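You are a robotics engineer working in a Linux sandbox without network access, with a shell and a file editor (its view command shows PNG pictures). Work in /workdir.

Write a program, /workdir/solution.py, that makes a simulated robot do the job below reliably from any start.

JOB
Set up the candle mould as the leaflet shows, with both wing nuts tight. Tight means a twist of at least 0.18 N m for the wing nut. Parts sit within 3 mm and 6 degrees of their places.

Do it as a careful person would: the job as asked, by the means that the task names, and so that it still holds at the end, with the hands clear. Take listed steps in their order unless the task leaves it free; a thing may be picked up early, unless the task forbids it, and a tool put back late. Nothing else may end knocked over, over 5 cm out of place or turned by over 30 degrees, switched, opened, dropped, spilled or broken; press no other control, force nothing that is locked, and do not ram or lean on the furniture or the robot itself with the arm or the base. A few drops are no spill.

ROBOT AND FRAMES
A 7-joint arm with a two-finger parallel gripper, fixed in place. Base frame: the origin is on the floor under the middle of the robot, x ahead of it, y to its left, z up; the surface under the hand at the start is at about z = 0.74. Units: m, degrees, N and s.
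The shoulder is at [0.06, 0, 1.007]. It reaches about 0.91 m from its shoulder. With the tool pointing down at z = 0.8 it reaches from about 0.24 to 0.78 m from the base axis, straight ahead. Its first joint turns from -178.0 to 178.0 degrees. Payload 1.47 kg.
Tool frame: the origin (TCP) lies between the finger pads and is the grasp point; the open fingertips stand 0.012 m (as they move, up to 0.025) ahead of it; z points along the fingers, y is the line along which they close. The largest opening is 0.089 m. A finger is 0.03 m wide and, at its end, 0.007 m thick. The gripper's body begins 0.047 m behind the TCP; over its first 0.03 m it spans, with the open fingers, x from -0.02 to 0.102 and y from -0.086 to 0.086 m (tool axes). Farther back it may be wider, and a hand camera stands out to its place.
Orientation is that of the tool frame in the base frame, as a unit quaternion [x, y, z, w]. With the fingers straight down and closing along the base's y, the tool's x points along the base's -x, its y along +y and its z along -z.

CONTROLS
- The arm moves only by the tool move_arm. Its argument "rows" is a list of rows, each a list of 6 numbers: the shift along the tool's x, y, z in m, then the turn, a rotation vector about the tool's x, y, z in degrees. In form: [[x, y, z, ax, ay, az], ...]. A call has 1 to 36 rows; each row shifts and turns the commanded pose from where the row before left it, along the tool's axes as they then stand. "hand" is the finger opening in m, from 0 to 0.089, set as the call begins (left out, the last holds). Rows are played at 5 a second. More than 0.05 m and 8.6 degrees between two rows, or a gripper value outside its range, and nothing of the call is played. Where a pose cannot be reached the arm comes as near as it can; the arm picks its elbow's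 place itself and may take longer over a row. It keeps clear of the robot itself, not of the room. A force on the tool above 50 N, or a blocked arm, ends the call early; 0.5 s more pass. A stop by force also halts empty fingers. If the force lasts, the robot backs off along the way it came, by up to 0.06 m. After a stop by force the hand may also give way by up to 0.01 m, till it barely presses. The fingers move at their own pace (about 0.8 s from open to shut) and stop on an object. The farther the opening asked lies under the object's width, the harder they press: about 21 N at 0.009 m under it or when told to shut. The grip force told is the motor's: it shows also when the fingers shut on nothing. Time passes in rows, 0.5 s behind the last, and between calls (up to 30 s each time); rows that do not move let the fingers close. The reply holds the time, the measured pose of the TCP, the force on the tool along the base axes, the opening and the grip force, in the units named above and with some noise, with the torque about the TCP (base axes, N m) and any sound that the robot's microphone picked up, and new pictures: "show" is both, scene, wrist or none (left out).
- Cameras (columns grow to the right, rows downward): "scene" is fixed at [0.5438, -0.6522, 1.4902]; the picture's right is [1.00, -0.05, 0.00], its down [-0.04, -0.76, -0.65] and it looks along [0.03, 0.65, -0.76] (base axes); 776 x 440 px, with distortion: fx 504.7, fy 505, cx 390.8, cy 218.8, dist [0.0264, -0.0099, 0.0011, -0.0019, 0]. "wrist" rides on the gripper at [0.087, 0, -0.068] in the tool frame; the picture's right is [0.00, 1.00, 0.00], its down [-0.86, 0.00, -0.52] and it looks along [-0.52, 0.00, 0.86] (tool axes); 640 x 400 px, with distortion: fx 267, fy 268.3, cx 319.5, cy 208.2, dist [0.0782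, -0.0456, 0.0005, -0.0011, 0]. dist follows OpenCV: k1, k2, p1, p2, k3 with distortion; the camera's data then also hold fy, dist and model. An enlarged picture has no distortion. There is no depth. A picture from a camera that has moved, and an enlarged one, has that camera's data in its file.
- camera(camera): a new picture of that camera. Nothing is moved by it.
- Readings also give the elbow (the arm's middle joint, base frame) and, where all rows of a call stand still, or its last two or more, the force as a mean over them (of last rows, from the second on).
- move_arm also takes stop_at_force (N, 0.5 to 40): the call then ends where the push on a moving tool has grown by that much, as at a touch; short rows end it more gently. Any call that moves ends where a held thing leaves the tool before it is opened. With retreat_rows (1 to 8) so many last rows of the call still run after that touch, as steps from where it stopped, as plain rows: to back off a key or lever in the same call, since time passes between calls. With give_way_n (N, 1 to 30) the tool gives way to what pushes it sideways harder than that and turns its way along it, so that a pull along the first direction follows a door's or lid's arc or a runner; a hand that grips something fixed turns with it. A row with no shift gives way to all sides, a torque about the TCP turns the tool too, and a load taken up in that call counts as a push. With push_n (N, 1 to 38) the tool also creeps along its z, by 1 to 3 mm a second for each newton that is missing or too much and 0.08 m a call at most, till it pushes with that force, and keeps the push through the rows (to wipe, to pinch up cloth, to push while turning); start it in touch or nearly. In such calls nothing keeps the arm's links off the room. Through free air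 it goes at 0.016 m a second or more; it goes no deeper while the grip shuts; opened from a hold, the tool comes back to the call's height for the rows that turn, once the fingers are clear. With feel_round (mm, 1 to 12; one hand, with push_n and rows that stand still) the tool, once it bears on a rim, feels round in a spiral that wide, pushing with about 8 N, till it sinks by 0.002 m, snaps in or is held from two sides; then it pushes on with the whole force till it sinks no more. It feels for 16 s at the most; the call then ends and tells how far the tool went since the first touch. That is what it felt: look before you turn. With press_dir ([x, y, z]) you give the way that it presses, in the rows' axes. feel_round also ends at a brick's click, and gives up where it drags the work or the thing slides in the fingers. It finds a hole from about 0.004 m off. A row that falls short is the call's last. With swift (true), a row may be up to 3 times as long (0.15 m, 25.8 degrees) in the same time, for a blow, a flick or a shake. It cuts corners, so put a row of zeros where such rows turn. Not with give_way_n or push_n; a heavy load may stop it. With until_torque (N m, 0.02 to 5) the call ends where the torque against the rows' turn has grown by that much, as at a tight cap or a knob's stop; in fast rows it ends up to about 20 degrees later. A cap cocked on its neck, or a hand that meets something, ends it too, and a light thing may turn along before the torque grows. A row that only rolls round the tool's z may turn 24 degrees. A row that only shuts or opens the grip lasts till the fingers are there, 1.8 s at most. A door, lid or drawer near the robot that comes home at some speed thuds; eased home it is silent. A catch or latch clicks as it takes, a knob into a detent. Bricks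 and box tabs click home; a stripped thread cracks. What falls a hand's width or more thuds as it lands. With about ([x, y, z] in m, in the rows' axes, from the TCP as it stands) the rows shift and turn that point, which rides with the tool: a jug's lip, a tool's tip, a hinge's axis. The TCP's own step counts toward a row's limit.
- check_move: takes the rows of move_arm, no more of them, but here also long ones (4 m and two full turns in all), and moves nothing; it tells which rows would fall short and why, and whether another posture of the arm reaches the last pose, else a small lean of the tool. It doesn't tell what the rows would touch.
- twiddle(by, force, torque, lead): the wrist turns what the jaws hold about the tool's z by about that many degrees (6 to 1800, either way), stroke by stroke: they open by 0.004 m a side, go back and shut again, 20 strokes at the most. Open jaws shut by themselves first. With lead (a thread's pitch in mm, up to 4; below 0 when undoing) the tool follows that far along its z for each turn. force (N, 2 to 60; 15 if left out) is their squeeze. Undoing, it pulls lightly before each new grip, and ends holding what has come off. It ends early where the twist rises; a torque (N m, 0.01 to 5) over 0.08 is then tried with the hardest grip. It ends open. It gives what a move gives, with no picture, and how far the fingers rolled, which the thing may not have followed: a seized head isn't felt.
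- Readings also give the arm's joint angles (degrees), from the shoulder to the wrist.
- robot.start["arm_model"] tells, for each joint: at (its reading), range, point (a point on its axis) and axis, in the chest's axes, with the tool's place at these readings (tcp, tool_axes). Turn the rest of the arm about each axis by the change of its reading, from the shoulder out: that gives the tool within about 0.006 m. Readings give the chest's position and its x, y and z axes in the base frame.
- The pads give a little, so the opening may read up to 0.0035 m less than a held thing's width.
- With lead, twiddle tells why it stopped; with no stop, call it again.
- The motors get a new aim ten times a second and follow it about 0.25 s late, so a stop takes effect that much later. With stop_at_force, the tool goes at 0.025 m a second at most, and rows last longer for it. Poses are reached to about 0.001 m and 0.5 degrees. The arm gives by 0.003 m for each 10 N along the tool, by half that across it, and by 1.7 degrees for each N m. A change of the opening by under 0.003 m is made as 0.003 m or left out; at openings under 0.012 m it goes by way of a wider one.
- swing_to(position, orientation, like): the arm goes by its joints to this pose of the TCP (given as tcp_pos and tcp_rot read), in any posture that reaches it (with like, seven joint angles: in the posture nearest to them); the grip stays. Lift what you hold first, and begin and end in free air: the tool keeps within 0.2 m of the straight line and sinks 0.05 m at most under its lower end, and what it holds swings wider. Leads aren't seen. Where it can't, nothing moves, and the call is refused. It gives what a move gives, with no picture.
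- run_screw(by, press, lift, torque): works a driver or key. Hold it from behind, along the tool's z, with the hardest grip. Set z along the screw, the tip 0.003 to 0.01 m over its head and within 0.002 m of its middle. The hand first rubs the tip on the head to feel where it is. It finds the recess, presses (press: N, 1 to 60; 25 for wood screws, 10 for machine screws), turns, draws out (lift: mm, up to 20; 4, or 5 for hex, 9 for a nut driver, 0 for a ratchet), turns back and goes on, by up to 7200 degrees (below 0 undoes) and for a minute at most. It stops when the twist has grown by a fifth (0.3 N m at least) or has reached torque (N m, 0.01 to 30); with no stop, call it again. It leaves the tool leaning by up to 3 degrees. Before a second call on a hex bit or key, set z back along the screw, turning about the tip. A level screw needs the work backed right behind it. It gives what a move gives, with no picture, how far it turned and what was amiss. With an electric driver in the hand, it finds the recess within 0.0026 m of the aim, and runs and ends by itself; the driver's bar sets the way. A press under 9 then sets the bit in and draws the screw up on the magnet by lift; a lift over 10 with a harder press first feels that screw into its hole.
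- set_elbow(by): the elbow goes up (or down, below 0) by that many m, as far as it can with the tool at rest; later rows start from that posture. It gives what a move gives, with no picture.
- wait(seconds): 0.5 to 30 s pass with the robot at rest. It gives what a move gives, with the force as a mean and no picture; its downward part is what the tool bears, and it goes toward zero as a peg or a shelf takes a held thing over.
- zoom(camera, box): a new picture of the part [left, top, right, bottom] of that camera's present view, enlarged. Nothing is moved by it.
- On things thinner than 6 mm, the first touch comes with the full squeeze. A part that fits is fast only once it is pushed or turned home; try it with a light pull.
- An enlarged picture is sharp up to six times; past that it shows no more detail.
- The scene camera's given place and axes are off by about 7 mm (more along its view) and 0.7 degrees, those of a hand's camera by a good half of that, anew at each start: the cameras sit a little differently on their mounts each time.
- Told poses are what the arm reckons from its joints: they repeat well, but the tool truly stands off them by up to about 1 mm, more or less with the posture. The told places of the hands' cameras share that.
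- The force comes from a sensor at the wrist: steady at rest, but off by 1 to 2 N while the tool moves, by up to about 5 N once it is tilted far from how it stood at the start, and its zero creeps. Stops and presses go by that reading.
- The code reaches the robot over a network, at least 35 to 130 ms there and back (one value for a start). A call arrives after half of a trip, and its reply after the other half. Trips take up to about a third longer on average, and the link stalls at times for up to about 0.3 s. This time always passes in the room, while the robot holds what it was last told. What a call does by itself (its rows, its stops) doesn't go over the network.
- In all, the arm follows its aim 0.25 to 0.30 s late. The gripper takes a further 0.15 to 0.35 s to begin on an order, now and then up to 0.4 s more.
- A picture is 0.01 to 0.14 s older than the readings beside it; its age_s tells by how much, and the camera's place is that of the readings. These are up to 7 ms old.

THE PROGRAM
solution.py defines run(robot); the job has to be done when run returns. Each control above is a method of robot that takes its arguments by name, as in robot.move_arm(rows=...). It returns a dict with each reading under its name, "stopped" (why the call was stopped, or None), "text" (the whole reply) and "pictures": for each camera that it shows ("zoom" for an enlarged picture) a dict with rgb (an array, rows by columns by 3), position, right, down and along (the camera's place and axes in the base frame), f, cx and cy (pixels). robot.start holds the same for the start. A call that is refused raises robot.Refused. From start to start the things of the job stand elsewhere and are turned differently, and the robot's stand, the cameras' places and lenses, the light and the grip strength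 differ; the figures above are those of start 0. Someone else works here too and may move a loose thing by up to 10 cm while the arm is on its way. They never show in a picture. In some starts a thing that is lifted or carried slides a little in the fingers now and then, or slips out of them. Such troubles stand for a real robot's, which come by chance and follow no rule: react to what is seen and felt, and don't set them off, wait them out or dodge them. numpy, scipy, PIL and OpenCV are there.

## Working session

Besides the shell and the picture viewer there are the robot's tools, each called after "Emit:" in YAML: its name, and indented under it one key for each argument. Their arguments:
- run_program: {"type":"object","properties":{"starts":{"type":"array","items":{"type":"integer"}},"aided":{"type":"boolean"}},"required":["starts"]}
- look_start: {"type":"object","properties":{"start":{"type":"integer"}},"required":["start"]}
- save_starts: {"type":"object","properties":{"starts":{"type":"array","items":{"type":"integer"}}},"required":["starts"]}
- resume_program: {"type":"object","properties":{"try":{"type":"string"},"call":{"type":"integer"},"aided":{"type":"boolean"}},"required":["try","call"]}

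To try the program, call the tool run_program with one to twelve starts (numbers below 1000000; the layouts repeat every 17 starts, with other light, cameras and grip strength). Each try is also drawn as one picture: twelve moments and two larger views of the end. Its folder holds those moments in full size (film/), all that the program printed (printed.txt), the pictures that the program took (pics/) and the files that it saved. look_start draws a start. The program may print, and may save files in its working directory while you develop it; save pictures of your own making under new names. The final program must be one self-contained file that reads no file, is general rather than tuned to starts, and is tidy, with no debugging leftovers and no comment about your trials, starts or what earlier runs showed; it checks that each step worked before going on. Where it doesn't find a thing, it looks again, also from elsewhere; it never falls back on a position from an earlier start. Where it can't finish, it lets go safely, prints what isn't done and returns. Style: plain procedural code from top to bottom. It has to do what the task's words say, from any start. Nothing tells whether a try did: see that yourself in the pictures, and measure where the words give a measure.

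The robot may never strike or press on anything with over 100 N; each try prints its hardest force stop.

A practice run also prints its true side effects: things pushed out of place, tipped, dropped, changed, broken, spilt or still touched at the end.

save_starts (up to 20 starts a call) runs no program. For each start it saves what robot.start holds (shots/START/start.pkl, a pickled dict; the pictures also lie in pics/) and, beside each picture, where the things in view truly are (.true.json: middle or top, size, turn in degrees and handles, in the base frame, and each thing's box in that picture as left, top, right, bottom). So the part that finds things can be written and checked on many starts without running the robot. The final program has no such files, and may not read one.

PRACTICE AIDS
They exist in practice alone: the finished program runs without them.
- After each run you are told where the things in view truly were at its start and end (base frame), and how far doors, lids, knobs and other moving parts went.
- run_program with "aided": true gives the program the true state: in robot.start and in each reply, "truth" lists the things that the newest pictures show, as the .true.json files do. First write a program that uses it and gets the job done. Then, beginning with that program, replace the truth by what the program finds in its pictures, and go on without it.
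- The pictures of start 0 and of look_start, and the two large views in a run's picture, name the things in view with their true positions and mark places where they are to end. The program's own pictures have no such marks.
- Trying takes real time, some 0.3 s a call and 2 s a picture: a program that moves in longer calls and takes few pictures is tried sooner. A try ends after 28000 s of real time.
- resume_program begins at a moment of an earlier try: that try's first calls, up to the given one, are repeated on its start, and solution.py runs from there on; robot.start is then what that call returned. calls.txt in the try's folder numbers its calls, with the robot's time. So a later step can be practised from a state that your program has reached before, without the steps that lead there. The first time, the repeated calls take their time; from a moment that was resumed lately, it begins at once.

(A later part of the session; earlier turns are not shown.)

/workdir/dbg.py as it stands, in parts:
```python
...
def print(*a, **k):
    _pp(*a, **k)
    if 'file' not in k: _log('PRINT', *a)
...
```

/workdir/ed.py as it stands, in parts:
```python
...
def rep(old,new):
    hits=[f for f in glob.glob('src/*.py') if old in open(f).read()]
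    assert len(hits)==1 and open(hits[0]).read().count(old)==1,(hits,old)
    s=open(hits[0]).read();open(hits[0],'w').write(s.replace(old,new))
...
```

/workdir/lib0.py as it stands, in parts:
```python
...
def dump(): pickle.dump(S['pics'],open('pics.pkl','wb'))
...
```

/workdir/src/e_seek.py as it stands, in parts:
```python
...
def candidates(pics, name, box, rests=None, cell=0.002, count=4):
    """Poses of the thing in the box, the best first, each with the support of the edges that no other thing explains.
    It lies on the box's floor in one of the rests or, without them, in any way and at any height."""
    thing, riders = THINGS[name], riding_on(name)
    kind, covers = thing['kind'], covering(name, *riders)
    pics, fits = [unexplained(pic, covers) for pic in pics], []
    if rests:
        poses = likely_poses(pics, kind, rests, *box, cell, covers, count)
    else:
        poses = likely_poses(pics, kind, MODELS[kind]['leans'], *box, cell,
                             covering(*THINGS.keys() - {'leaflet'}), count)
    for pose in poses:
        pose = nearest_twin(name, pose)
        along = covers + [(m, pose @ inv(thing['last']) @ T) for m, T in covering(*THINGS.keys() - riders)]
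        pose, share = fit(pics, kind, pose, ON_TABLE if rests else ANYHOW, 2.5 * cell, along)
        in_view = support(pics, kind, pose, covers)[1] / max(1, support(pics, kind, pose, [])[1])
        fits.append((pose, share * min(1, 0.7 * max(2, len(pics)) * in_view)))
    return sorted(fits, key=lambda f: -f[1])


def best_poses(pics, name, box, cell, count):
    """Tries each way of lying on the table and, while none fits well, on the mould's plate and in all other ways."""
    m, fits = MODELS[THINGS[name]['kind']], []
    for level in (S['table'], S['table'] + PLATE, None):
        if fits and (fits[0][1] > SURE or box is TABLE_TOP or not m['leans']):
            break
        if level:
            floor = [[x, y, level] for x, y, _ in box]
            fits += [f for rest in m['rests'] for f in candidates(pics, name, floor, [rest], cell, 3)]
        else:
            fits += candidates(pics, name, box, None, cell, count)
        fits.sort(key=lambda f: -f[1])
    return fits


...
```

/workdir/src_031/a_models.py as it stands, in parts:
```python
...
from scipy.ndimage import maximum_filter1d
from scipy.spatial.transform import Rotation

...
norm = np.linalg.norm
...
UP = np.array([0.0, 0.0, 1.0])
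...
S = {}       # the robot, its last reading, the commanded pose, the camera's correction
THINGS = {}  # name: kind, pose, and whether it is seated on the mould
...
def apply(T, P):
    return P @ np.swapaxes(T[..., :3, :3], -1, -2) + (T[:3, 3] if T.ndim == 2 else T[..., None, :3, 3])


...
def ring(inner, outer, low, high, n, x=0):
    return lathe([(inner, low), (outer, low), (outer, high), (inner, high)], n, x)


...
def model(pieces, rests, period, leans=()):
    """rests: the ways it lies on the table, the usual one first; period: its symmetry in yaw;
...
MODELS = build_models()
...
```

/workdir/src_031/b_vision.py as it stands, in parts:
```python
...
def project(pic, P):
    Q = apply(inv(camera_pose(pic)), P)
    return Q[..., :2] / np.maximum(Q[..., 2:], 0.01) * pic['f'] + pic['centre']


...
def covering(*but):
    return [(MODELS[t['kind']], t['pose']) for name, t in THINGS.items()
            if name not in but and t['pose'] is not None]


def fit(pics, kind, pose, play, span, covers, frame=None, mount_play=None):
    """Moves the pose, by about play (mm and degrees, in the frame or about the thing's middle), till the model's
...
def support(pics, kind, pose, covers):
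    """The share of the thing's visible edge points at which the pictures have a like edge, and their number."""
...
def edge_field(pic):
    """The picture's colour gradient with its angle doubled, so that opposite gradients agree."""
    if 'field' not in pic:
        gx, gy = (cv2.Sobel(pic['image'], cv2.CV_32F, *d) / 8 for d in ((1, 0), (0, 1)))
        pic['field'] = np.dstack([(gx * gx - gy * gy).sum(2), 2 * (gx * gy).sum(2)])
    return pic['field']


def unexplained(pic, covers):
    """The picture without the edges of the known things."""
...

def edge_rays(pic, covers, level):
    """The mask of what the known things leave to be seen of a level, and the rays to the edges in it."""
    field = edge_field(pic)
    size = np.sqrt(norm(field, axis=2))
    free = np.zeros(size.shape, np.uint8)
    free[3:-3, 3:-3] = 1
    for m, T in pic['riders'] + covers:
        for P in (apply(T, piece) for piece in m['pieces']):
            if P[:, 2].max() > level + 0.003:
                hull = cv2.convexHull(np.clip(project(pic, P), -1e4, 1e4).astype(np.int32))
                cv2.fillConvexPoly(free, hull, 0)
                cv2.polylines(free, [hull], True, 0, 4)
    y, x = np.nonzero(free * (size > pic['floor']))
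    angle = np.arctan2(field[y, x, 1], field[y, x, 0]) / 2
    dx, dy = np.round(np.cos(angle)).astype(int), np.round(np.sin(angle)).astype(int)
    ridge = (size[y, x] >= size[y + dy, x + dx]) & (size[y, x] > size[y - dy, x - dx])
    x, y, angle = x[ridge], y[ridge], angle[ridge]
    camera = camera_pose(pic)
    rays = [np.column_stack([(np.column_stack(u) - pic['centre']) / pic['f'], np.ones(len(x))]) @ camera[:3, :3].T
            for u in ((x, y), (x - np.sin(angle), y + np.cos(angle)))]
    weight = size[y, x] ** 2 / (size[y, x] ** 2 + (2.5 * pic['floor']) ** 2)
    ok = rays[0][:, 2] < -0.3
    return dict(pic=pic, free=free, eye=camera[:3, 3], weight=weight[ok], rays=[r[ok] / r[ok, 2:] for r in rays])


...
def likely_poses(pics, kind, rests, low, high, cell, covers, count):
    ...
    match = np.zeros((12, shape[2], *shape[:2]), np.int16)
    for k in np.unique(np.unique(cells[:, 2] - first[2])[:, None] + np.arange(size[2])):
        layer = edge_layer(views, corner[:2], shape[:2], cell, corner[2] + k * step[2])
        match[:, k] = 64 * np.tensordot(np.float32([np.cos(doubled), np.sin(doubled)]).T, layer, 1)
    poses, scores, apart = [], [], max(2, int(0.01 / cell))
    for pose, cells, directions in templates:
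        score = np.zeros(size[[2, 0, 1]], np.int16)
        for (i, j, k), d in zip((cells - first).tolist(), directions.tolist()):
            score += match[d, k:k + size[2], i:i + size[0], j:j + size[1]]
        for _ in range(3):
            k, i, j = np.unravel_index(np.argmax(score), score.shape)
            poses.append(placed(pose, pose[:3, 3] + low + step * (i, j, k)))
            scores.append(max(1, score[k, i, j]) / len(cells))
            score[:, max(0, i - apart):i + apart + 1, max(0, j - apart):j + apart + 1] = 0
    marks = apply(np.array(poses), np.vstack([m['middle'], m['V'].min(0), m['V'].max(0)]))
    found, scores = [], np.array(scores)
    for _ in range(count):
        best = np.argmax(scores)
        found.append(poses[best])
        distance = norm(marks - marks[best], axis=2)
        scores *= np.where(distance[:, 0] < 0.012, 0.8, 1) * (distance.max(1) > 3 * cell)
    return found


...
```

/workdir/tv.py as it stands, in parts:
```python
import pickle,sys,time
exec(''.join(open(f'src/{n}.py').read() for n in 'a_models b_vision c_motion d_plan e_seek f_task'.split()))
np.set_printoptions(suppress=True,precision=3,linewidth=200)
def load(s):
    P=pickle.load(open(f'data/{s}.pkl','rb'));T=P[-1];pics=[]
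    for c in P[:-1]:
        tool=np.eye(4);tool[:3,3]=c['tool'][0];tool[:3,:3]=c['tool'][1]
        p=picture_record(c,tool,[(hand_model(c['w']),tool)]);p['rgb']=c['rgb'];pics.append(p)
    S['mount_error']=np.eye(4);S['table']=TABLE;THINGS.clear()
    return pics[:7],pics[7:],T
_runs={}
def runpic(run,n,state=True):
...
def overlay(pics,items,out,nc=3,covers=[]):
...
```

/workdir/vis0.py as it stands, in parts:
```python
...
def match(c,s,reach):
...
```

View /tmp/m.png

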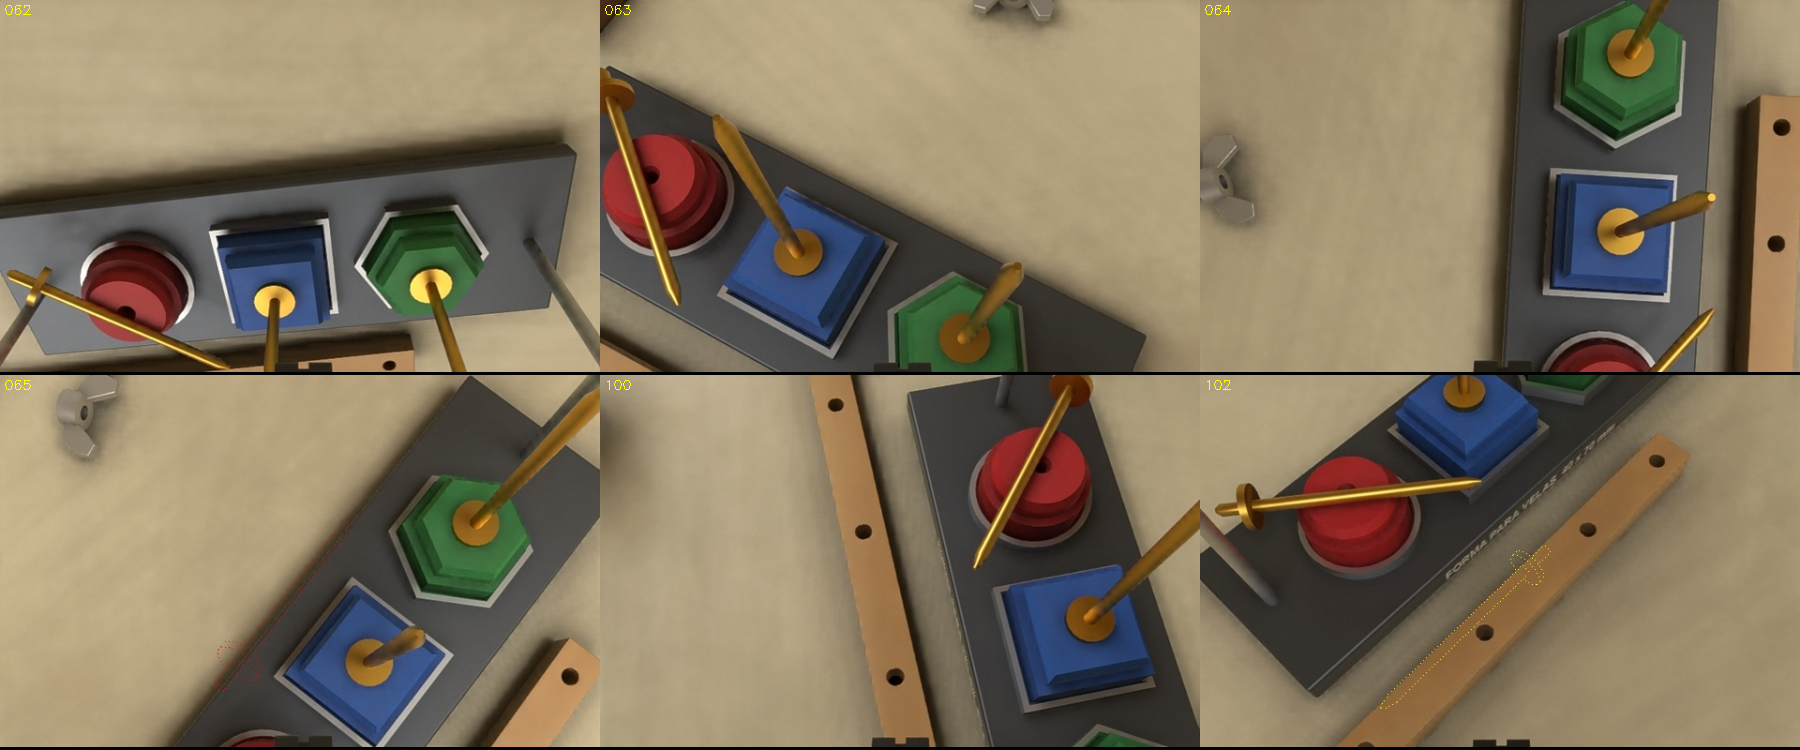

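```bash
cd /workdir && cat > t10.py <<'E'
import sys; from tv import *
run='032_start173'
for ns in ((58,59,60,61),(95,96,97,98)):
    pics=[runpic(run,n) for n in ns]
    name='round pin'; thing=THINGS[name]
    print([(t['name'],np.round(t['centre'],3),t.get('turn')) for t in pics[0]['truth'] or [] if 'bridge' in t['name']], fmt(THINGS['bridge']['pose']))
    point = np.array([*apply(thing['last'], MODELS[thing['kind']]['middle'])[:2], S['table'] + 0.02])
    box=point + [[-0.14, -0.14, -0.016], [0.14, 0.14, 0.13]]
    m=MODELS['pin']
    for pose,s in best_poses(pics,name,box,np.clip(m['radius'] / 15, 0.002, 0.004), 12)[:10]: print('%.2f'%s,(apply(pose,m['middle'])*1e3).round(0),fmt(pose), 'axis',pose[:3,2].round(2))
    overlay(pics,[('bridge',THINGS['bridge']['pose']),('base',THINGS['base']['pose'])],f'/tmp/m{ns[0]}.png',2)
E
python3 t10.py
```

```text
[('wick bridge', array([0.529, 0.017, 0.747]), None)] T[529.7  17.1 740.2] tilt0.0 yaw91.1
0.43 [653. -67. 737.] T[652.9 -14.4 734.7] tilt87.9 yaw-0.2 axis [-0.   -1.    0.04]
0.37 [543. -88. 736.] T[ 541.9 -139.6  724.4] tilt77.6 yaw178.8 axis [0.02 0.98 0.21]
0.32 [544. -74. 745.] T[ 542.1 -123.8  727.9] tilt70.7 yaw177.3 axis [0.04 0.94 0.33]
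0.28 [542.  41. 735.] T[543.3  90.6 714.9] tilt67.9 yaw-1.4 axis [-0.02 -0.93  0.38]
0.26 [651.  42. 747.] T[650.1  94.9 751.7] tilt95.2 yaw90.5 axis [ 0.01 -1.   -0.09]
0.24 [543. -15. 747.] T[542.6 -67.8 751.7] tilt95.2 yaw-89.9 axis [-0.    1.   -0.09]
0.24 [543. -23. 731.] T[542.6  23.6 706.4] tilt62.4 yaw-0.1 axis [ 0.   -0.89  0.46]
0.22 [546. -64. 739.] T[ 546.2 -108.7  711.6] tilt58.4 yaw-179.8 axis [0.   0.85 0.52]
0.19 [555. -58. 759.] T[ 556.1 -103.4  731.8] tilt58.6 yaw-178.3 axis [-0.02  0.85  0.52]
0.17 [543. -64. 754.] T[ 536.8 -114.1  736.7] tilt71.5 yaw172.9 axis [0.12 0.94 0.32]
[('wick bridge', array([0.529, 0.017, 0.747]), None)] T[529.7  17.1 740.2] tilt0.0 yaw91.1
0.62 [542.  -6. 742.] T[543.2 -59.4 741.3] tilt88.8 yaw-178.9 axis [-0.02  1.    0.02]
0.37 [538. 106. 737.] T[533.8 158.4 729.3] tilt81.6 yaw4.1 axis [ 0.07 -0.99  0.15]
0.35 [650.  -1. 747.] T[650.8 -53.2 738.3] tilt81.1 yaw-179.4 axis [-0.01  0.99  0.15]
0.27 [651. -97. 742.] T[ 650.7 -150.3  740. ] tilt87.4 yaw-179.7 axis [-0.    1.    0.04]
0.27 [653. -79. 736.] T[655.9 -26.6 726.4] tilt79.3 yaw-3.4 axis [-0.06 -0.98  0.19]
0.22 [650.  -1. 743.] T[650.7 -53.6 742.2] tilt89.2 yaw-179.6 axis [-0.01  1.    0.01]
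0.20 [650.  45. 747.] T[650.   97.5 751.7] tilt95.2 yaw90.1 axis [ 0.   -1.   -0.09]
0.19 [556. -56. 782.] T[ 554.2 -108.5  785.4] tilt94.1 yaw178.3 axis [ 0.03  1.   -0.07]
0.17 [537.  95. 762.] T[535.7 148.  766.7] tilt95.2 yaw91.9 axis [ 0.03 -1.   -0.09]
0.14 [646.  35. 762.] T[644.6  87.9 766.7] tilt95.2 yaw91.8 axis [ 0.03 -1.   -0.09]
```

View /tmp/m58.png

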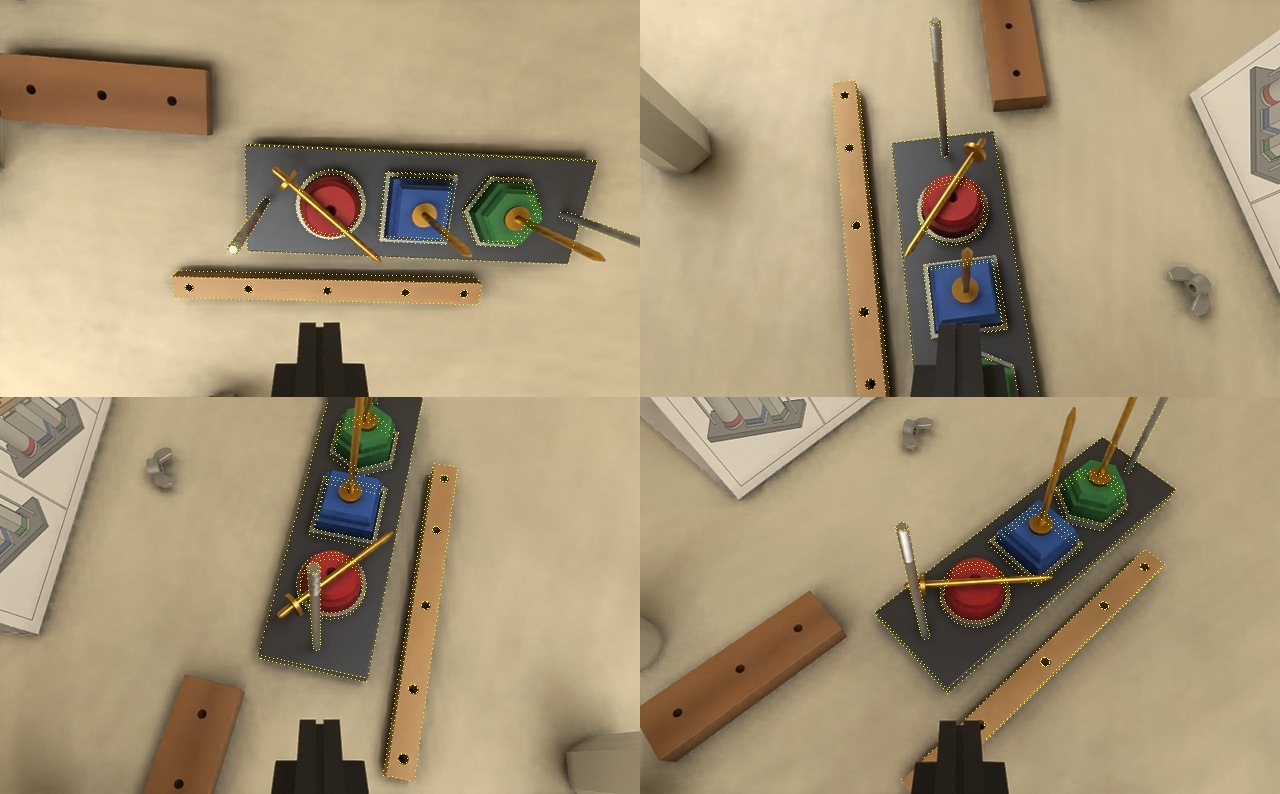

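```bash
cd /workdir && cp -r src src_032 && cat ed.py && cat > e5.py <<'E'
from ed import *
rep("from scipy.spatial.transform import Rotation","from scipy.spatial import KDTree\nfrom scipy.spatial.transform import Rotation")
rep('''            score += match[d, k:k + size[2], i:i + size[0], j:j + size[1]]
        for _ in range(3):''','''            score += match[d, k:k + size[2], i:i + size[0], j:j + size[1]]
        score[apply(pose, m['V'])[:, 2].min() + low[2] + step[2] * np.arange(1, size[2] + 1) < S['table'] - 0.002] = 0
        for _ in range(3):''')
rep('''    found, scores = [], np.array(scores)
    for _ in range(count):
        best = np.argmax(scores)
        found.append(poses[best])
        distance = norm(marks - marks[best], axis=2)
        scores *= np.where(distance[:, 0] < 0.012, 0.8, 1) * (distance.max(1) > 3 * cell)
    return found''','''    samples = apply(np.array(poses), m['coarse'][::1 + len(m['coarse']) // 12])
    found, scores = [], np.array(scores)
    for _ in range(count):
        best = np.argmax(scores)
        found.append(poses[best])
        overlap = (KDTree(apply(poses[best], m['coarse'])).query(samples)[0] < 0.012).mean(1)
        scores *= (1 - 0.2 * overlap ** 0.5) * (norm(marks - marks[best], axis=2).max(1) > 3 * cell)
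    return found''')
E
python3 e5.py && time python3 t10.py
```

```text
import glob
def rep(old,new):
    hits=[f for f in glob.glob('src/*.py') if old in open(f).read()]
    assert len(hits)==1 and open(hits[0]).read().count(old)==1,(hits,old)
    s=open(hits[0]).read();open(hits[0],'w').write(s.replace(old,new))
def fn(name,new):
    f=[f for f in glob.glob('src/*.py') if f'\ndef {name}(' in open(f).read()];assert len(f)==1,name
    s=open(f[0]).read();a=s.index(f'\ndef {name}(')+1
    b=s.find('\n\n\n',a); b=len(s)-1 if b<0 else b
    open(f[0],'w').write(s[:a]+new.strip('\n')+s[b:])
[('wick bridge', array([0.529, 0.017, 0.747]), None)] T[529.7  17.1 740.2] tilt0.0 yaw91.1
0.40 [544. -75. 742.] T[ 544.7 -127.6  737.4] tilt85.3 yaw-178.7 axis [-0.02  1.    0.08]
0.40 [653. -92. 738.] T[ 650.1 -143.9  749.8] tilt103.2 yaw177.3 axis [ 0.04  0.97 -0.23]
0.35 [650.   4. 751.] T[648.6  56.3 755.6] tilt95.3 yaw0.9 axis [ 0.02 -1.   -0.09]
0.26 [651.  42. 747.] T[650.1  94.9 751.7] tilt95.2 yaw90.5 axis [ 0.01 -1.   -0.09]
0.24 [543. -15. 747.] T[542.6 -67.8 751.7] tilt95.2 yaw-89.9 axis [-0.    1.   -0.09]
0.19 [542. 108. 759.] T[529.3 152.  733.4] tilt60.9 yaw15.5 axis [ 0.24 -0.84  0.49]
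0.17 [700. 151. 748.] T[695.3  98.6 750.5] tilt93.0 yaw174.8 axis [ 0.09  0.99 -0.05]
0.17 [648.  44. 762.] T[646.4  97.2 766.7] tilt95.2 yaw91.2 axis [ 0.02 -1.   -0.09]
0.16 [650. 153. 747.] T[648.1 100.2 751.7] tilt95.2 yaw-92.5 axis [ 0.04  0.99 -0.09]
0.16 [551.  30. 781.] T[550.7 -17.  755.7] tilt62.0 yaw179.3 axis [0.01 0.88 0.47]
[('wick bridge', array([0.529, 0.017, 0.747]), None)] T[529.7  17.1 740.2] tilt0.0 yaw91.1
0.49 [601.  19. 783.] T[634.3  60.8 782.6] tilt89.4 yaw-38.7 axis [-0.63 -0.78  0.01]
0.49 [543. -74. 744.] T[ 543.5 -126.4  747.4] tilt94.1 yaw-179.7 axis [-0.01  1.   -0.07]
0.48 [540. 105. 743.] T[538.5 158.  742.5] tilt89.2 yaw1.4 axis [ 0.02 -1.    0.01]
0.26 [651. -98. 743.] T[ 650.5 -151.3  744.1] tilt90.7 yaw179.9 axis [ 0.    1.   -0.01]
0.24 [650.  19. 744.] T[649.9  71.6 745. ] tilt91.2 yaw0.5 axis [ 0.01 -1.   -0.02]
0.20 [650.  45. 747.] T[650.   97.5 751.7] tilt95.2 yaw90.1 axis [ 0.   -1.   -0.09]
0.19 [556. -56. 782.] T[ 554.2 -108.5  785.4] tilt94.1 yaw178.3 axis [ 0.03  1.   -0.07]
0.19 [519.  -5. 743.] T[520.9 -57.1 735.8] tilt82.4 yaw-177.3 axis [-0.05  0.99  0.13]
0.17 [537.  95. 762.] T[535.7 148.  766.7] tilt95.2 yaw91.9 axis [ 0.03 -1.   -0.09]
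0.14 [515.  97. 747.] T[514.  149.7 751.7] tilt95.2 yaw91.6 axis [ 0.03 -1.   -0.09]
real	0m6.284s
user	0m7.663s
sys	0m0.044s
```

```bash
cd /workdir && cat > mkset.py <<'E'
import re,glob,pickle,os,numpy as np
cases=[]
for d in sorted(glob.glob('runs/0[23]*_start*')):
    if not os.path.exists(d+'/pics.pkl') or not os.path.exists(d+'/log.txt'): continue
    L=open(d+'/log.txt').read().split('\n'); pend=[]
    for l in L:
        m=re.search(r'< hints \[pic(\d+) pic(\d+) pic(\d+) pic(\d+)\] (.*) arr =',l)
        if m and int(m[1])>13: pend.append((int(m[1]),m[5]))
        m=re.search(r'< inspect (.*?) \[.*= True pic(\d+) share (\S+).*-> T\[\s*(\S+)\s+(\S+)\s+([^\s\]]+)',l)
        if m:
            if pend and pend[0][1]==m[1] and m[1]!='base': cases.append((d[5:],m[1],pend[0][0],int(m[2]),len(pend)))
            pend=[]
print(len(cases)); pickle.dump(cases,open('cases.pkl','wb'))
from collections import Counter
print(Counter(c[1].split()[-1] for c in cases), Counter(c[4] for c in cases), sorted({c[0][:3] for c in cases}))
E
python3 mkset.py
```

```text
196
Counter({'bridge': 53, 'nut': 51, 'tube': 44, 'pin': 24, 'seal': 24}) Counter({1: 189, 2: 6, 3: 1}) ['026', '027', '028', '029', '031', '032']
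```

```bash
cd /workdir && cat > hs.py <<'E'
import sys,pickle,re
src=sys.argv[1]; kinds=sys.argv[2].split(','); part,parts=map(int,sys.argv[3].split('/'))
exec(open('tv.py').read().replace("f'src/{n}.py'","f'%s/{n}.py'"%src))
cases=[c for c in pickle.load(open('cases.pkl','rb')) if c[1].split()[-1] in kinds]
cases=cases[part*len(cases)//parts:(part+1)*len(cases)//parts]
for run,name,n0,n1,tries in cases:
    if run not in _runs: _runs.clear()
    pics=[runpic(run,n) for n in range(n0,n0+4)]
    R=_runs[run]; thing=THINGS[name]; m=MODELS[thing['kind']]
    if n1+1>=len(R) or thing['last'] is None: continue
    T=R[n1+1]['things'][name]['last']; true=apply(T,m['middle'])
    if run=='032_start173' and name=='round pin': true=np.array([.601,.02,.782])
    point = np.array([*apply(thing['last'], m['middle'])[:2], S['table'] + 0.02])
    box=point + [[-0.14, -0.14, -0.016], [0.14, 0.14, 0.13]]
    t=time.time(); fits=best_poses(pics,name,box,np.clip(m['radius'] / 15, 0.002, 0.004), 12)
    ok=[norm(apply(p,m['middle'])-true)<0.02 for p,s in fits]
    good=max([s for (p,s),o in zip(fits,ok) if o],default=0); bad=max([s for (p,s),o in zip(fits,ok) if not o],default=0)
    print(run,name,n0,'z%.0f'%(true[2]*1e3),'good %.2f bad %.2f'%(good,bad),'MISS' if good<=bad else '','%.0fs'%(time.time()-t),flush=True)
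E
export OMP_NUM_THREADS=1 OPENBLAS_NUM_THREADS=1; (python3 hs.py src_032 pin 0/1 > /tmp/a.txt 2>&1 & python3 hs.py src pin 0/1 > /tmp/b.txt 2>&1; wait); paste /tmp/a.txt <(sed 's/.* z[0-9]* //' /tmp/b.txt)
```

```text
026_start135 six-sided pin 57 z772 good 0.00 bad 0.30 MISS 2s	good 0.00 bad 0.28 MISS 2s
028_start152 six-sided pin 62 z746 good 0.58 bad 0.45  2s	good 0.72 bad 0.27  2s
028_start152 six-sided pin 95 z747 good 0.54 bad 0.36  2s	good 0.54 bad 0.45  2s
028_start152 six-sided pin 136 z746 good 0.70 bad 0.39  2s	good 0.60 bad 0.48  2s
028_start152 six-sided pin 154 z745 good 0.71 bad 0.47  2s	good 0.80 bad 0.34  2s
028_start152 six-sided pin 179 z746 good 0.54 bad 0.49  2s	good 0.55 bad 0.38  2s
Traceback (most recent call last):	Traceback (most recent call last):
  File "/workdir/hs.py", line 8, in <module>	  File "/workdir/hs.py", line 8, in <module>
    pics=[runpic(run,n) for n in range(n0,n0+4)]	    pics=[runpic(run,n) for n in range(n0,n0+4)]
  File "<string>", line 19, in runpic	  File "<string>", line 19, in runpic
  File "<string>", line 206, in hand_model	  File "<string>", line 207, in hand_model
TypeError: 'numpy.ndarray' object is not callable	TypeError: 'numpy.ndarray' object is not callable
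```

```bash
cd /workdir && sed -i 's/box=point/bx=point/; s/pics,name,box,/pics,name,bx,/' hs.py && export OMP_NUM_THREADS=1 OPENBLAS_NUM_THREADS=1; (python3 hs.py src_032 pin 0/1 > /tmp/a.txt 2>&1 & python3 hs.py src pin 0/1 > /tmp/b.txt 2>&1; wait); paste /tmp/a.txt <(sed 's/.* z[0-9]* //' /tmp/b.txt)
```

```text
026_start135 six-sided pin 57 z772 good 0.00 bad 0.30 MISS 2s	good 0.00 bad 0.28 MISS 2s
028_start152 six-sided pin 62 z746 good 0.58 bad 0.45  2s	good 0.72 bad 0.27  2s
028_start152 six-sided pin 95 z747 good 0.54 bad 0.36  2s	good 0.54 bad 0.45  2s
028_start152 six-sided pin 136 z746 good 0.70 bad 0.39  2s	good 0.60 bad 0.48  2s
028_start152 six-sided pin 154 z745 good 0.71 bad 0.47  2s	good 0.80 bad 0.34  2s
028_start152 six-sided pin 179 z746 good 0.54 bad 0.49  2s	good 0.55 bad 0.38  2s
028_start152 six-sided pin 191 z747 good 0.64 bad 0.39  2s	good 0.57 bad 0.35  2s
028_start152 six-sided pin 206 z746 good 0.56 bad 0.40  2s	good 0.56 bad 0.39  2s
029_start157 six-sided pin 69 z771 good 0.55 bad 0.37  2s	good 0.55 bad 0.30  3s
029_start157 six-sided pin 126 z762 good 0.59 bad 0.41  2s	good 0.59 bad 0.41  3s
029_start157 six-sided pin 146 z746 good 0.78 bad 0.52  2s	good 0.62 bad 0.20  2s
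029_start157 six-sided pin 155 z746 good 0.75 bad 0.45  2s	good 0.57 bad 0.17  2s
029_start157 six-sided pin 170 z746 good 0.59 bad 0.49  2s	good 0.57 bad 0.45  2s
029_start157 six-sided pin 189 z746 good 0.73 bad 0.33  2s	good 0.76 bad 0.00  0s
029_start157 six-sided pin 246 z746 good 0.77 bad 0.00  0s	good 0.77 bad 0.00  0s
031_start168 six-sided pin 37 z745 good 0.63 bad 0.32  2s	good 0.53 bad 0.57 MISS 3s
032_start173 round pin 58 z782 good 0.00 bad 0.43 MISS 2s	good 0.00 bad 0.40 MISS 3s
032_start174 six-sided pin 86 z755 good 0.53 bad 0.22  2s	good 0.55 bad 0.22  3s
032_start174 six-sided pin 98 z745 good 0.50 bad 0.24  2s	good 0.58 bad 0.19  2s
032_start176 square pin 58 z746 good 0.65 bad 0.45  3s	good 0.45 bad 0.54 MISS 3s
032_start176 square pin 68 z754 good 0.55 bad 0.48  3s	good 0.52 bad 0.48  3s
032_start176 square pin 75 z746 good 0.67 bad 0.53  0s	good 0.55 bad 0.43  2s
032_start176 square pin 82 z745 good 0.76 bad 0.00  0s	good 0.56 bad 0.36  2s
032_start177 round pin 51 z755 good 0.77 bad 0.34  3s	good 0.77 bad 0.30  2s
```

```bash
cd /workdir && cp src_032/* src/ && cat > e5.py <<'E'
from ed import *
rep('''            score += match[d, k:k + size[2], i:i + size[0], j:j + size[1]]
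        for _ in range(3):''','''            score += match[d, k:k + size[2], i:i + size[0], j:j + size[1]]
        score[apply(pose, m['V'])[:, 2].min() + low[2] + step[2] * np.arange(1, size[2] + 1) < S['table'] - 0.002] = 0
        for _ in range(3):''')
E
python3 e5.py && cat > hs2.py <<'E'
import sys,pickle,re
part,parts=map(int,sys.argv[1].split('/'))
from tv import *
import tv
MODELS['collar']=model([ring(0, 9, 12, 15, 24)],[np.eye(4)],10)
cases=[c for c in pickle.load(open('cases.pkl','rb')) if c[1].split()[-1]=='pin']
cases=cases[part*len(cases)//parts:(part+1)*len(cases)//parts]
def yellow(pics,pose):
    v=[]
    P=apply(pose,np.linspace(0.002,0.1,30)[:,None]*UP)
    for p in pics:
        u=project(p,P); ok=((u>3)&(u<np.array(p['rgb'].shape[1::-1])-4)).all(1)
        c=cv2.GaussianBlur(p['rgb'],(0,0),1)[u[ok,1].round().astype(int),u[ok,0].round().astype(int)].astype(float)+5
        v+=list((c[:,:2].min(1)-c[:,2])/c.max(1))
    return np.median(v)
for run,name,n0,n1,tries in cases:
    if run not in tv._runs: tv._runs.clear()
    pics=[runpic(run,n) for n in range(n0,n0+4)]
    R=tv._runs[run]; thing=THINGS[name]; m=MODELS[thing['kind']]
    T=R[n1+1]['things'][name]['last']; true=apply(T,m['middle']); ax=T[:3,2]
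    if run=='032_start173' and name=='round pin': true=np.array([.601,.02,.782]); ax=np.array([-.63,-.78,0])
    point = np.array([*apply(thing['last'], m['middle'])[:2], S['table'] + 0.02])
    bx=point + [[-0.14, -0.14, -0.016], [0.14, 0.14, 0.13]]
    fits=best_poses(pics,name,bx,np.clip(m['radius'] / 15, 0.002, 0.004), 40)
    cov=covering(name); U=[unexplained(p,cov) for p in pics]
    rows=[]
    for p,s in fits:
        k='T' if norm(apply(p,m['middle'])-true)<0.012 and p[:3,2]@ax>0.95 else 'near' if norm(apply(p,m['middle'])-true)<0.03 else 'F'
        rows.append((k,s,support(U,'collar',p,cov+[(m,p)])[0],yellow(pics,p)))
    out=''
    for k in ('T','near','F'):
        r=np.array([x[1:] for x in rows if x[0]==k] or [[0,0,0]])
        out+=f' | {k} '+' '.join('%.2f'%v for v in (r[0] if k=='T' else r.max(0)))
    print(run[4:],n0,'z%.0f'%(true[2]*1e3),out,flush=True)
E
export OMP_NUM_THREADS=1 OPENBLAS_NUM_THREADS=1; (python3 hs2.py 0/2 > /tmp/a.txt 2>&1 & python3 hs2.py 1/2 > /tmp/b.txt 2>&1; wait); cat /tmp/a.txt /tmp/b.txt
```

```text
start135 57 z772  | T 0.00 0.00 0.00 | near 0.15 0.04 0.18 | F 0.29 0.14 0.20
start152 62 z746  | T 0.59 0.29 0.43 | near 0.58 0.19 0.45 | F 0.44 0.18 0.27
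start152 95 z747  | T 0.78 0.51 0.46 | near 0.55 0.18 0.45 | F 0.45 0.33 0.43
start152 136 z746  | T 0.79 0.58 0.43 | near 0.61 0.36 0.44 | F 0.37 0.35 0.42
start152 154 z745  | T 0.81 0.58 0.44 | near 0.60 0.17 0.44 | F 0.48 0.26 0.42
start152 179 z746  | T 0.56 0.07 0.42 | near 0.55 0.21 0.42 | F 0.49 0.31 0.41
start152 191 z747  | T 0.54 0.16 0.41 | near 0.61 0.20 0.44 | F 0.33 0.34 0.40
start152 206 z746  | T 0.80 0.58 0.44 | near 0.59 0.25 0.43 | F 0.39 0.31 0.39
start157 69 z771  | T 0.55 0.62 0.45 | near 0.00 0.00 0.00 | F 0.37 0.18 0.45
start157 126 z762  | T 0.59 0.34 0.44 | near 0.52 0.23 0.44 | F 0.41 0.31 0.29
start157 146 z746  | T 0.78 0.43 0.44 | near 0.62 0.26 0.44 | F 0.40 0.22 0.41
start157 155 z746  | T 0.75 0.45 0.44 | near 0.59 0.29 0.44 | F 0.21 0.28 0.24
start157 170 z746  | T 0.73 0.36 0.44 | near 0.52 0.24 0.43 | F 0.41 0.19 0.42
start157 189 z746  | T 0.73 0.43 0.45 | near 0.57 0.17 0.44 | F 0.48 0.26 0.43
start157 246 z746  | T 0.77 0.42 0.45 | near 0.41 0.01 0.40 | F 0.00 0.00 0.00
start168 37 z745  | T 0.66 0.41 0.45 | near 0.57 0.13 0.45 | F 0.25 0.22 0.29
start173 58 z782  | T 0.28 0.14 0.42 | near 0.17 0.02 0.37 | F 0.55 0.16 0.41
start174 86 z755  | T 0.74 0.49 0.44 | near 0.55 0.06 0.44 | F 0.27 0.15 0.39
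start174 98 z745  | T 0.73 0.49 0.44 | near 0.58 0.29 0.43 | F 0.25 0.28 0.18
start176 58 z746  | T 0.64 0.02 0.45 | near 0.75 0.49 0.45 | F 0.45 0.23 0.48
start176 68 z754  | T 0.54 0.11 0.43 | near 0.64 0.33 0.45 | F 0.66 0.11 0.46
start176 75 z746  | T 0.67 0.53 0.44 | near 0.53 0.04 0.42 | F 0.00 0.00 0.00
start176 82 z745  | T 0.76 0.47 0.46 | near 0.42 0.01 0.44 | F 0.00 0.00 0.00
start177 51 z755  | T 0.77 0.58 0.46 | near 0.53 0.07 0.46 | F 0.38 0.25 0.39
```

```bash
cd /workdir && cat > t11.py <<'E'
import glob,re,os
from tv import *
import tv
out=[]
for d in sorted(glob.glob('runs/0[23]*_start*')):
    if not os.path.exists(d+'/pics.pkl') or not os.path.exists(d+'/log.txt') or d<'runs/026': continue
    ns=re.findall(r'refresh (\S+ pin) pic(\d+) share 0\.[6-9]',open(d+'/log.txt').read())
    if not ns: continue
    tv._runs.clear(); vals=[]; tab=[]
    for name,n in ns[::4][:5]:
        p=runpic(d[5:],int(n)); pose=tv._runs[d[5:]][min(int(n),len(tv._runs[d[5:]])-1)]['things'][name]['last']
        pose=fit([p],'pin',pose,(3,3,1,2,2,2),0.004,covering(name))[0]
        c=np.exp(p['image'])-20; y=(c[...,:2].min(2)-c[...,2])/c.max(2)
        u=project(p,apply(pose,np.linspace(0.016,0.06,20)[:,None]*UP)); ok=((u>3)&(u<np.array(y.shape[::-1])-4)).all(1)
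        if ok.sum()>5: vals.append(np.median(y[u[ok,1].round().astype(int),u[ok,0].round().astype(int)]))
    p=runpic(d[5:],9); c=np.exp(p['image'])-20; y=(c[...,:2].min(2)-c[...,2])/c.max(2)
    out.append('%s %.2f/%.2f t%.2f'%(d[-3:],np.median(vals),min(vals),np.median(y)))
print(' | '.join(out))
E
python3 t11.py
```

```text
130 0.44/0.41 t0.17 | 131 0.38/0.35 t0.18 | 132 0.46/0.40 t0.16 | 133 0.45/0.45 t0.17 | 134 0.48/0.39 t0.18 | 135 0.39/0.39 t0.19 | 136 0.48/0.34 t0.19 | 137 0.46/0.37 t0.19 | 138 0.47/0.46 t0.19 | 140 0.47/0.44 t0.20 | 141 0.46/0.45 t0.18 | 143 0.47/0.35 t0.18 | 144 0.46/0.46 t0.17 | 145 0.46/0.45 t0.18 | 146 0.45/0.40 t0.19 | 147 0.43/0.21 t0.18 | 148 0.46/0.40 t0.18 | 149 0.45/0.29 t0.18 | 150 0.45/0.45 t0.19 | 151 0.43/0.43 t0.19 | 152 0.46/0.46 t0.17 | 153 0.47/0.34 t0.17 | 154 0.46/0.36 t0.19 | 155 0.45/0.45 t0.18 | 156 0.43/0.43 t0.20 | 157 0.47/0.40 t0.18 | 158 0.46/0.45 t0.18 | 159 0.45/0.36 t0.18 | 160 0.46/0.45 t0.19 | 161 0.45/0.44 t0.18 | 162 0.46/0.46 t0.17 | 163 0.45/0.45 t0.17 | 164 0.47/0.47 t0.16 | 165 0.44/0.40 t0.18 | 166 0.46/0.45 t0.17 | 167 0.45/0.45 t0.17 | 168 0.46/0.45 t0.20 | 169 0.44/0.44 t0.19 | 170 0.47/0.46 t0.18 | 171 0.46/0.36 t0.17 | 172 0.46/0.45 t0.20 | 173 0.46/0.45 t0.19 | 174 0.47/0.45 t0.18 | 175 0.43/0.43 t0.19 | 176 0.46/0.17 t0.18 | 177 0.46/0.45 t0.20
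```

```bash
cd /workdir && cat > e5.py <<'E'
from ed import *
rep('''def edge_rays(pic, covers, level):''','''def brass_only(pic):
    """The picture without the edges that have nothing as yellow as brass beside them."""
    colour = np.exp(pic['image']) - 20
    brass = (colour[..., :2].min(2) - colour[..., 2]) / colour.max(2) > 0.31
    return dict(pic, field=edge_field(pic) * cv2.dilate(brass.astype(np.uint8), np.ones((5, 5)))[..., None])


def edge_rays(pic, covers, level):''')
rep('''    pics, fits = [unexplained(pic, covers) for pic in pics], []
''','''    alike, fits = [cover for cover in covers if cover[0] is MODELS[kind]], []
    pics = [brass_only(unexplained(pic, alike)) if kind == 'pin' else unexplained(pic, covers) for pic in pics]
''')
rep('''candidates(pics, name, floor, [rest], cell, 3)]''','''candidates(pics, name, floor, [rest], cell,
                                                                  max(3, count // len(m['rests'])))]''')
E
python3 e5.py; export OMP_NUM_THREADS=1 OPENBLAS_NUM_THREADS=1; (python3 hs.py src pin 0/2 > /tmp/a.txt 2>&1 & python3 hs.py src pin 1/2 > /tmp/b.txt 2>&1; wait); cat /tmp/a.txt /tmp/b.txt
```

```text
026_start135 six-sided pin 57 z772 good 0.61 bad 0.40  3s
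028_start152 six-sided pin 62 z746 good 0.82 bad 0.44  1s
028_start152 six-sided pin 95 z747 good 0.78 bad 0.50  1s
028_start152 six-sided pin 136 z746 good 0.80 bad 0.47  1s
028_start152 six-sided pin 154 z745 good 0.82 bad 0.43  1s
028_start152 six-sided pin 179 z746 good 0.78 bad 0.48  1s
028_start152 six-sided pin 191 z747 good 0.81 bad 0.45  1s
028_start152 six-sided pin 206 z746 good 0.79 bad 0.42  1s
029_start157 six-sided pin 69 z771 good 0.70 bad 0.24  3s
029_start157 six-sided pin 126 z762 good 0.56 bad 0.51  3s
029_start157 six-sided pin 146 z746 good 0.79 bad 0.33  1s
029_start157 six-sided pin 155 z746 good 0.75 bad 0.37  1s
029_start157 six-sided pin 170 z746 good 0.67 bad 0.44  1s
029_start157 six-sided pin 189 z746 good 0.76 bad 0.38  1s
029_start157 six-sided pin 246 z746 good 0.77 bad 0.34  1s
031_start168 six-sided pin 37 z745 good 0.67 bad 0.53  3s
032_start173 round pin 58 z782 good 0.63 bad 0.41  4s
032_start174 six-sided pin 86 z755 good 0.74 bad 0.45  1s
032_start174 six-sided pin 98 z745 good 0.75 bad 0.40  1s
032_start176 square pin 58 z746 good 0.76 bad 0.51  1s
032_start176 square pin 68 z754 good 0.75 bad 0.50  1s
032_start176 square pin 75 z746 good 0.72 bad 0.49  1s
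032_start176 square pin 82 z745 good 0.76 bad 0.44  1s
032_start177 round pin 51 z755 good 0.80 bad 0.49  3s
```

```bash
cd /workdir && cat > ins.py <<'E'
import sys,pickle,re,glob,os
src=sys.argv[1]; kinds=sys.argv[2].split(','); 
exec(open('tv.py').read().replace("f'src/{n}.py'","f'%s/{n}.py'"%src))
for d in sorted(glob.glob('runs/0[23]*_start*')):
    if d<'runs/026' or not os.path.exists(d+'/pics.pkl') or not os.path.exists(d+'/log.txt'): continue
    _runs.clear()
    for mm in re.finditer(r'< inspect (.*?) \[\s*(\S+)\s+(\S+)\s+([^\s\]]+)\s*\] = (True|False) pic(\d+) share (\S+)',open(d+'/log.txt').read()):
        name,n1=mm[1],int(mm[6])
        if name.split()[-1] not in kinds or (d.endswith('175') and n1>80): continue
        pics=[runpic(d[5:],n) for n in (n1-1,n1)]
        rad=MODELS[THINGS[name]['kind']]['radius']; pt=np.array([float(mm[i])/1e3 for i in (2,3,4)]); pt[2]=max(pt[2],S['table']+min(rad,.04)-.012)
        t=time.time(); pose,share=best_poses(pics,name,pt+[[-.022],[.022]],np.clip(rad/20,.0013,.003),16)[0]
        print(d[5:8],d[-3:],n1,mm[5][0],mm[7],'| %.2f'%share,(apply(pose,MODELS[THINGS[name]['kind']]['middle'])*1e3).round().astype(int),pose[:3,2].round(1),'%.0fs'%(time.time()-t),flush=True)
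E
export OMP_NUM_THREADS=1 OPENBLAS_NUM_THREADS=1; (python3 ins.py src_032 pin > /tmp/a.txt 2>&1 & python3 ins.py src pin > /tmp/b.txt 2>&1; wait); paste /tmp/a.txt <(sed 's/.*|//' /tmp/b.txt)
```

```text
026 135 48 F 0.06 | 0.43 [509   9 740] [-0.2  1.   0.1] 1s	 0.12 [500  32 775] [-0.2  0.9  0.5] 2s
026 135 51 F 0.19 | 0.26 [650  65 746] [ 0. -1.  0.] 1s	 0.07 [650  79 743] [-0.   1.   0.2] 2s
026 135 54 F 0.20 | 0.46 [626 -69 765] [-0.3  0.8  0.4] 1s	 0.55 [625 -69 766] [-0.3  0.8  0.4] 2s
026 135 56 F 0.13 | 0.26 [510  -1 745] [-0.1  1.  -0.2] 1s	 0.06 [497 -30 791] [-0.2 -0.3  0.9] 2s
026 135 66 F 0.20 | 0.27 [620 284 743] [-0.3 -0.9  0.1] 1s	 0.22 [618 281 746] [ 0.3  1.  -0.1] 2s
026 135 69 F 0.21 | 0.29 [635 320 746] [-0.3 -0.9 -0.1] 1s	 0.26 [621 294 746] [ 0.3  1.  -0.1] 2s
026 135 72 F 0.17 | 0.46 [626 -70 765] [-0.3  0.8  0.4] 1s	 0.55 [626 -70 765] [-0.3  0.8  0.4] 2s
026 135 74 F 0.11 | 0.14 [813 162 746] [-1.   0.2 -0.1] 1s	 0.05 [769 195 775] [ 0.2 -0.4  0.9] 2s
026 135 80 T 0.83 | 0.63 [620 -56 772] [ 0.3 -0.8 -0.4] 1s	 0.82 [620 -56 772] [ 0.3 -0.8 -0.4] 2s
028 152 67 T 0.86 | 0.58 [719 -11 753] [ 0.2 -1.   0.2] 1s	 0.86 [719 -15 746] [ 0.2 -1.  -0.1] 1s
028 152 100 T 0.88 | 0.85 [ 402 -305  746] [-0.2 -1.  -0.1] 0s	 0.85 [ 402 -305  746] [-0.2 -1.  -0.1] 1s
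028 152 142 T 0.86 | 0.67 [ 402 -306  756] [-0.7 -0.7  0.3] 1s	 0.84 [ 402 -307  746] [-0.7 -0.7 -0.1] 1s
028 152 159 T 0.68 | 0.69 [ 402 -308  745] [-0.7 -0.7  0. ] 1s	 0.85 [ 400 -310  746] [-0.7 -0.7 -0.1] 1s
028 152 184 T 0.86 | 0.85 [ 432 -262  746] [ 0.6  0.8 -0.1] 0s	 0.85 [ 432 -262  746] [ 0.6  0.8 -0.1] 1s
028 152 196 T 0.85 | 0.86 [ 396 -303  746] [-0.6 -0.8 -0.1] 0s	 0.86 [ 396 -303  746] [-0.6 -0.8 -0.1] 1s
028 152 211 T 0.85 | 0.85 [ 408 -313  746] [-0.8 -0.7 -0.1] 0s	 0.85 [ 408 -313  746] [-0.8 -0.7 -0.1] 1s
029 157 74 T 0.83 | 0.67 [572 -19 771] [ 0.8 -0.   0.6] 1s	 0.83 [572 -19 771] [ 0.8 -0.   0.6] 2s
029 157 131 T 0.74 | 0.73 [509 -13 762] [-0.9  0.  -0.4] 1s	 0.62 [512 -13 763] [-0.9  0.  -0.4] 2s
029 157 151 T 0.83 | 0.84 [ 420 -281  746] [ 1.  -0.1 -0.1] 0s	 0.83 [ 420 -281  746] [ 1.  -0.1 -0.1] 1s
029 157 160 T 0.79 | 0.79 [ 423 -263  746] [ 1.   0.1 -0.1] 0s	 0.79 [ 423 -263  746] [ 1.   0.1 -0.1] 1s
029 157 177 T 0.74 | 0.46 [ 444 -259  745] [-0.6 -0.8  0.2] 1s	 0.80 [ 435 -268  746] [ 0.6  0.8 -0.1] 1s
029 157 194 T 0.81 | 0.80 [ 422 -278  746] [ 1.   0.1 -0.1] 0s	 0.80 [ 422 -278  746] [ 1.   0.1 -0.1] 1s
029 157 251 T 0.83 | 0.79 [ 418 -281  746] [ 1.  -0.2 -0.1] 0s	 0.79 [ 418 -281  746] [ 1.  -0.2 -0.1] 1s
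031 168 42 T 0.82 | 0.82 [482 -78 745] [ 0.2 -1.  -0.1] 1s	 0.80 [482 -79 746] [ 0.2 -1.  -0.1] 1s
032 173 65 F 0.19 | 0.42 [651 -78 742] [-0.  1.  0.] 2s	 0.06 [629 -91 783] [-0.  -0.9 -0.5] 3s
032 173 69 F 0.05 | 0.24 [ 563 -114  751] [ 0.   1.  -0.1] 1s	 0.17 [544 -73 777] [-0.   0.8  0.5] 3s
032 173 72 F 0.11 | 0.41 [707 137 734] [0.  1.  0.1] 1s	 0.17 [699 124 762] [ 0.   1.  -0.1] 2s
032 173 75 F 0.15 | 0.37 [655  67 737] [ 0.  -1.   0.1] 1s	 0.19 [641  69 779] [-0.6 -0.8  0.1] 3s
032 173 86 F 0.21 | 0.40 [467 602 741] [-1.   0.  -0.2] 1s	 0.11 [502 616 792] [1.  0.2 0.1] 2s
032 173 90 F 0.15 | 0.39 [691 596 788] [1. 0. 0.] 1s	 0.12 [687 626 786] [0.7 0.3 0.6] 2s
032 173 94 F 0.37 | 0.39 [850 595 762] [ 1.   0.  -0.1] 1s	 0.24 [860 611 771] [-0.7 -0.5  0.5] 2s
032 173 102 T 0.60 | 0.29 [541 -28 752] [ 0.  -1.   0.2] 1s	 0.25 [566 -26 778] [0.6 0.8 0.2] 2s
032 174 91 T 0.67 | 0.70 [439  25 749] [-0.2 -1.   0.1] 1s	 0.83 [438  20 747] [-0.2 -1.  -0.1] 1s
032 174 104 T 0.85 | 0.82 [438  20 746] [-0.2 -1.  -0.1] 0s	 0.82 [438  20 746] [-0.2 -1.  -0.1] 1s
032 176 64 T 0.66 | 0.59 [544 184 747] [-0.3  0.9 -0.1] 2s	 0.60 [547 175 746] [-0.4  0.9  0.1] 3s
032 176 73 T 0.63 | 0.58 [535 208 747] [ 0.3 -0.9 -0.1] 2s	 0.82 [539 196 747] [ 0.3 -0.9 -0.1] 1s
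032 176 80 T 0.83 | 0.75 [550 199 746] [ 0.2 -1.  -0.1] 0s	 0.78 [550 199 746] [ 0.2 -1.  -0.1] 1s
032 176 87 T 0.84 | 0.79 [ 440 -342  746] [ 0.9  0.4 -0.1] 0s	 0.79 [ 440 -342  746] [ 0.9  0.4 -0.1] 1s
032 177 56 T 0.85 | 0.83 [661 -92 755] [ 0.9 -0.3 -0.3] 2s	 0.85 [661 -92 755] [ 0.9 -0.3 -0.3] 2s
```

```bash
cd /workdir && export OMP_NUM_THREADS=1 OPENBLAS_NUM_THREADS=1; (python3 ins.py src_032 seal,tube,bridge,nut > /tmp/a.txt 2>&1 & python3 ins.py src seal,tube,bridge,nut > /tmp/b.txt 2>&1; wait); wc -l /tmp/a.txt /tmp/b.txt; python3 - <<'E'
import re,numpy as np
A=open('/tmp/a.txt').read().strip().split('\n');B=open('/tmp/b.txt').read().strip().split('\n')
d=[];ta=tb=0
for a,b in zip(A,B):
    sa,sb=float(a.split('| ')[1][:4]),float(b.split('| ')[1][:4]); d.append(sb-sa); ta+=int(a.split()[-1][:-1]); tb+=int(b.split()[-1][:-1])
    if abs(sa-sb)>0.07: print(a,'|',b.split('|')[1])
print(len(d),np.mean(d),ta,tb)
E
```

```text
Still running in the background as job /tmp/bash_jobs.1000/c1eed11d7af8 (pid 6199).
```

```bash
cd /workdir; J=/tmp/bash_jobs.1000/c1eed11d7af8; cat $J/rc 2>/dev/null; cat $J/stdout; wc -l /tmp/a.txt /tmp/b.txt; pgrep -af ins.py; diff -r src src_032 | head -50
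```

```text
0
  360 /tmp/a.txt
  360 /tmp/b.txt
  720 total
027 141 106 F 0.23 | 0.27 [729 608 748] [-0.3  1.   0. ] 6s |  0.35 [763 603 751] [-1.   0.  -0.3] 6s
028 151 79 F 0.22 | 0.34 [533 722 740] [-1.  0. -0.] 2s |  0.55 [515 719 756] [-1.   0.  -0.2] 3s
032 175 78 F 0.13 | 0.30 [637 -86 752] [-1.  -0.  -0.2] 6s |  0.20 [637 -85 778] [ 1. -0. -0.] 6s
360 5.555555555555499e-05 609 733
  360 /tmp/a.txt
  360 /tmp/b.txt
  720 total
diff -r src/b_vision.py src_032/b_vision.py
166,172d165
< def brass_only(pic):
<     """The picture without the edges that have nothing as yellow as brass beside them."""
<     colour = np.exp(pic['image']) - 20
<     brass = (colour[..., :2].min(2) - colour[..., 2]) / colour.max(2) > 0.31
<     return dict(pic, field=edge_field(pic) * cv2.dilate(brass.astype(np.uint8), np.ones((5, 5)))[..., None])
< 
< 
252d244
<         score[apply(pose, m['V'])[:, 2].min() + low[2] + step[2] * np.arange(1, size[2] + 1) < S['table'] - 0.002] = 0
diff -r src/e_seek.py src_032/e_seek.py
80,81c80
<     alike, fits = [cover for cover in covers if cover[0] is MODELS[kind]], []
<     pics = [brass_only(unexplained(pic, alike)) if kind == 'pin' else unexplained(pic, covers) for pic in pics]
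---
>     pics, fits = [unexplained(pic, covers) for pic in pics], []
104,105c103
<             fits += [f for rest in m['rests'] for f in candidates(pics, name, floor, [rest], cell,
<                                                                   max(3, count // len(m['rests'])))]
---
>             fits += [f for rest in m['rests'] for f in candidates(pics, name, floor, [rest], cell, 3)]
```

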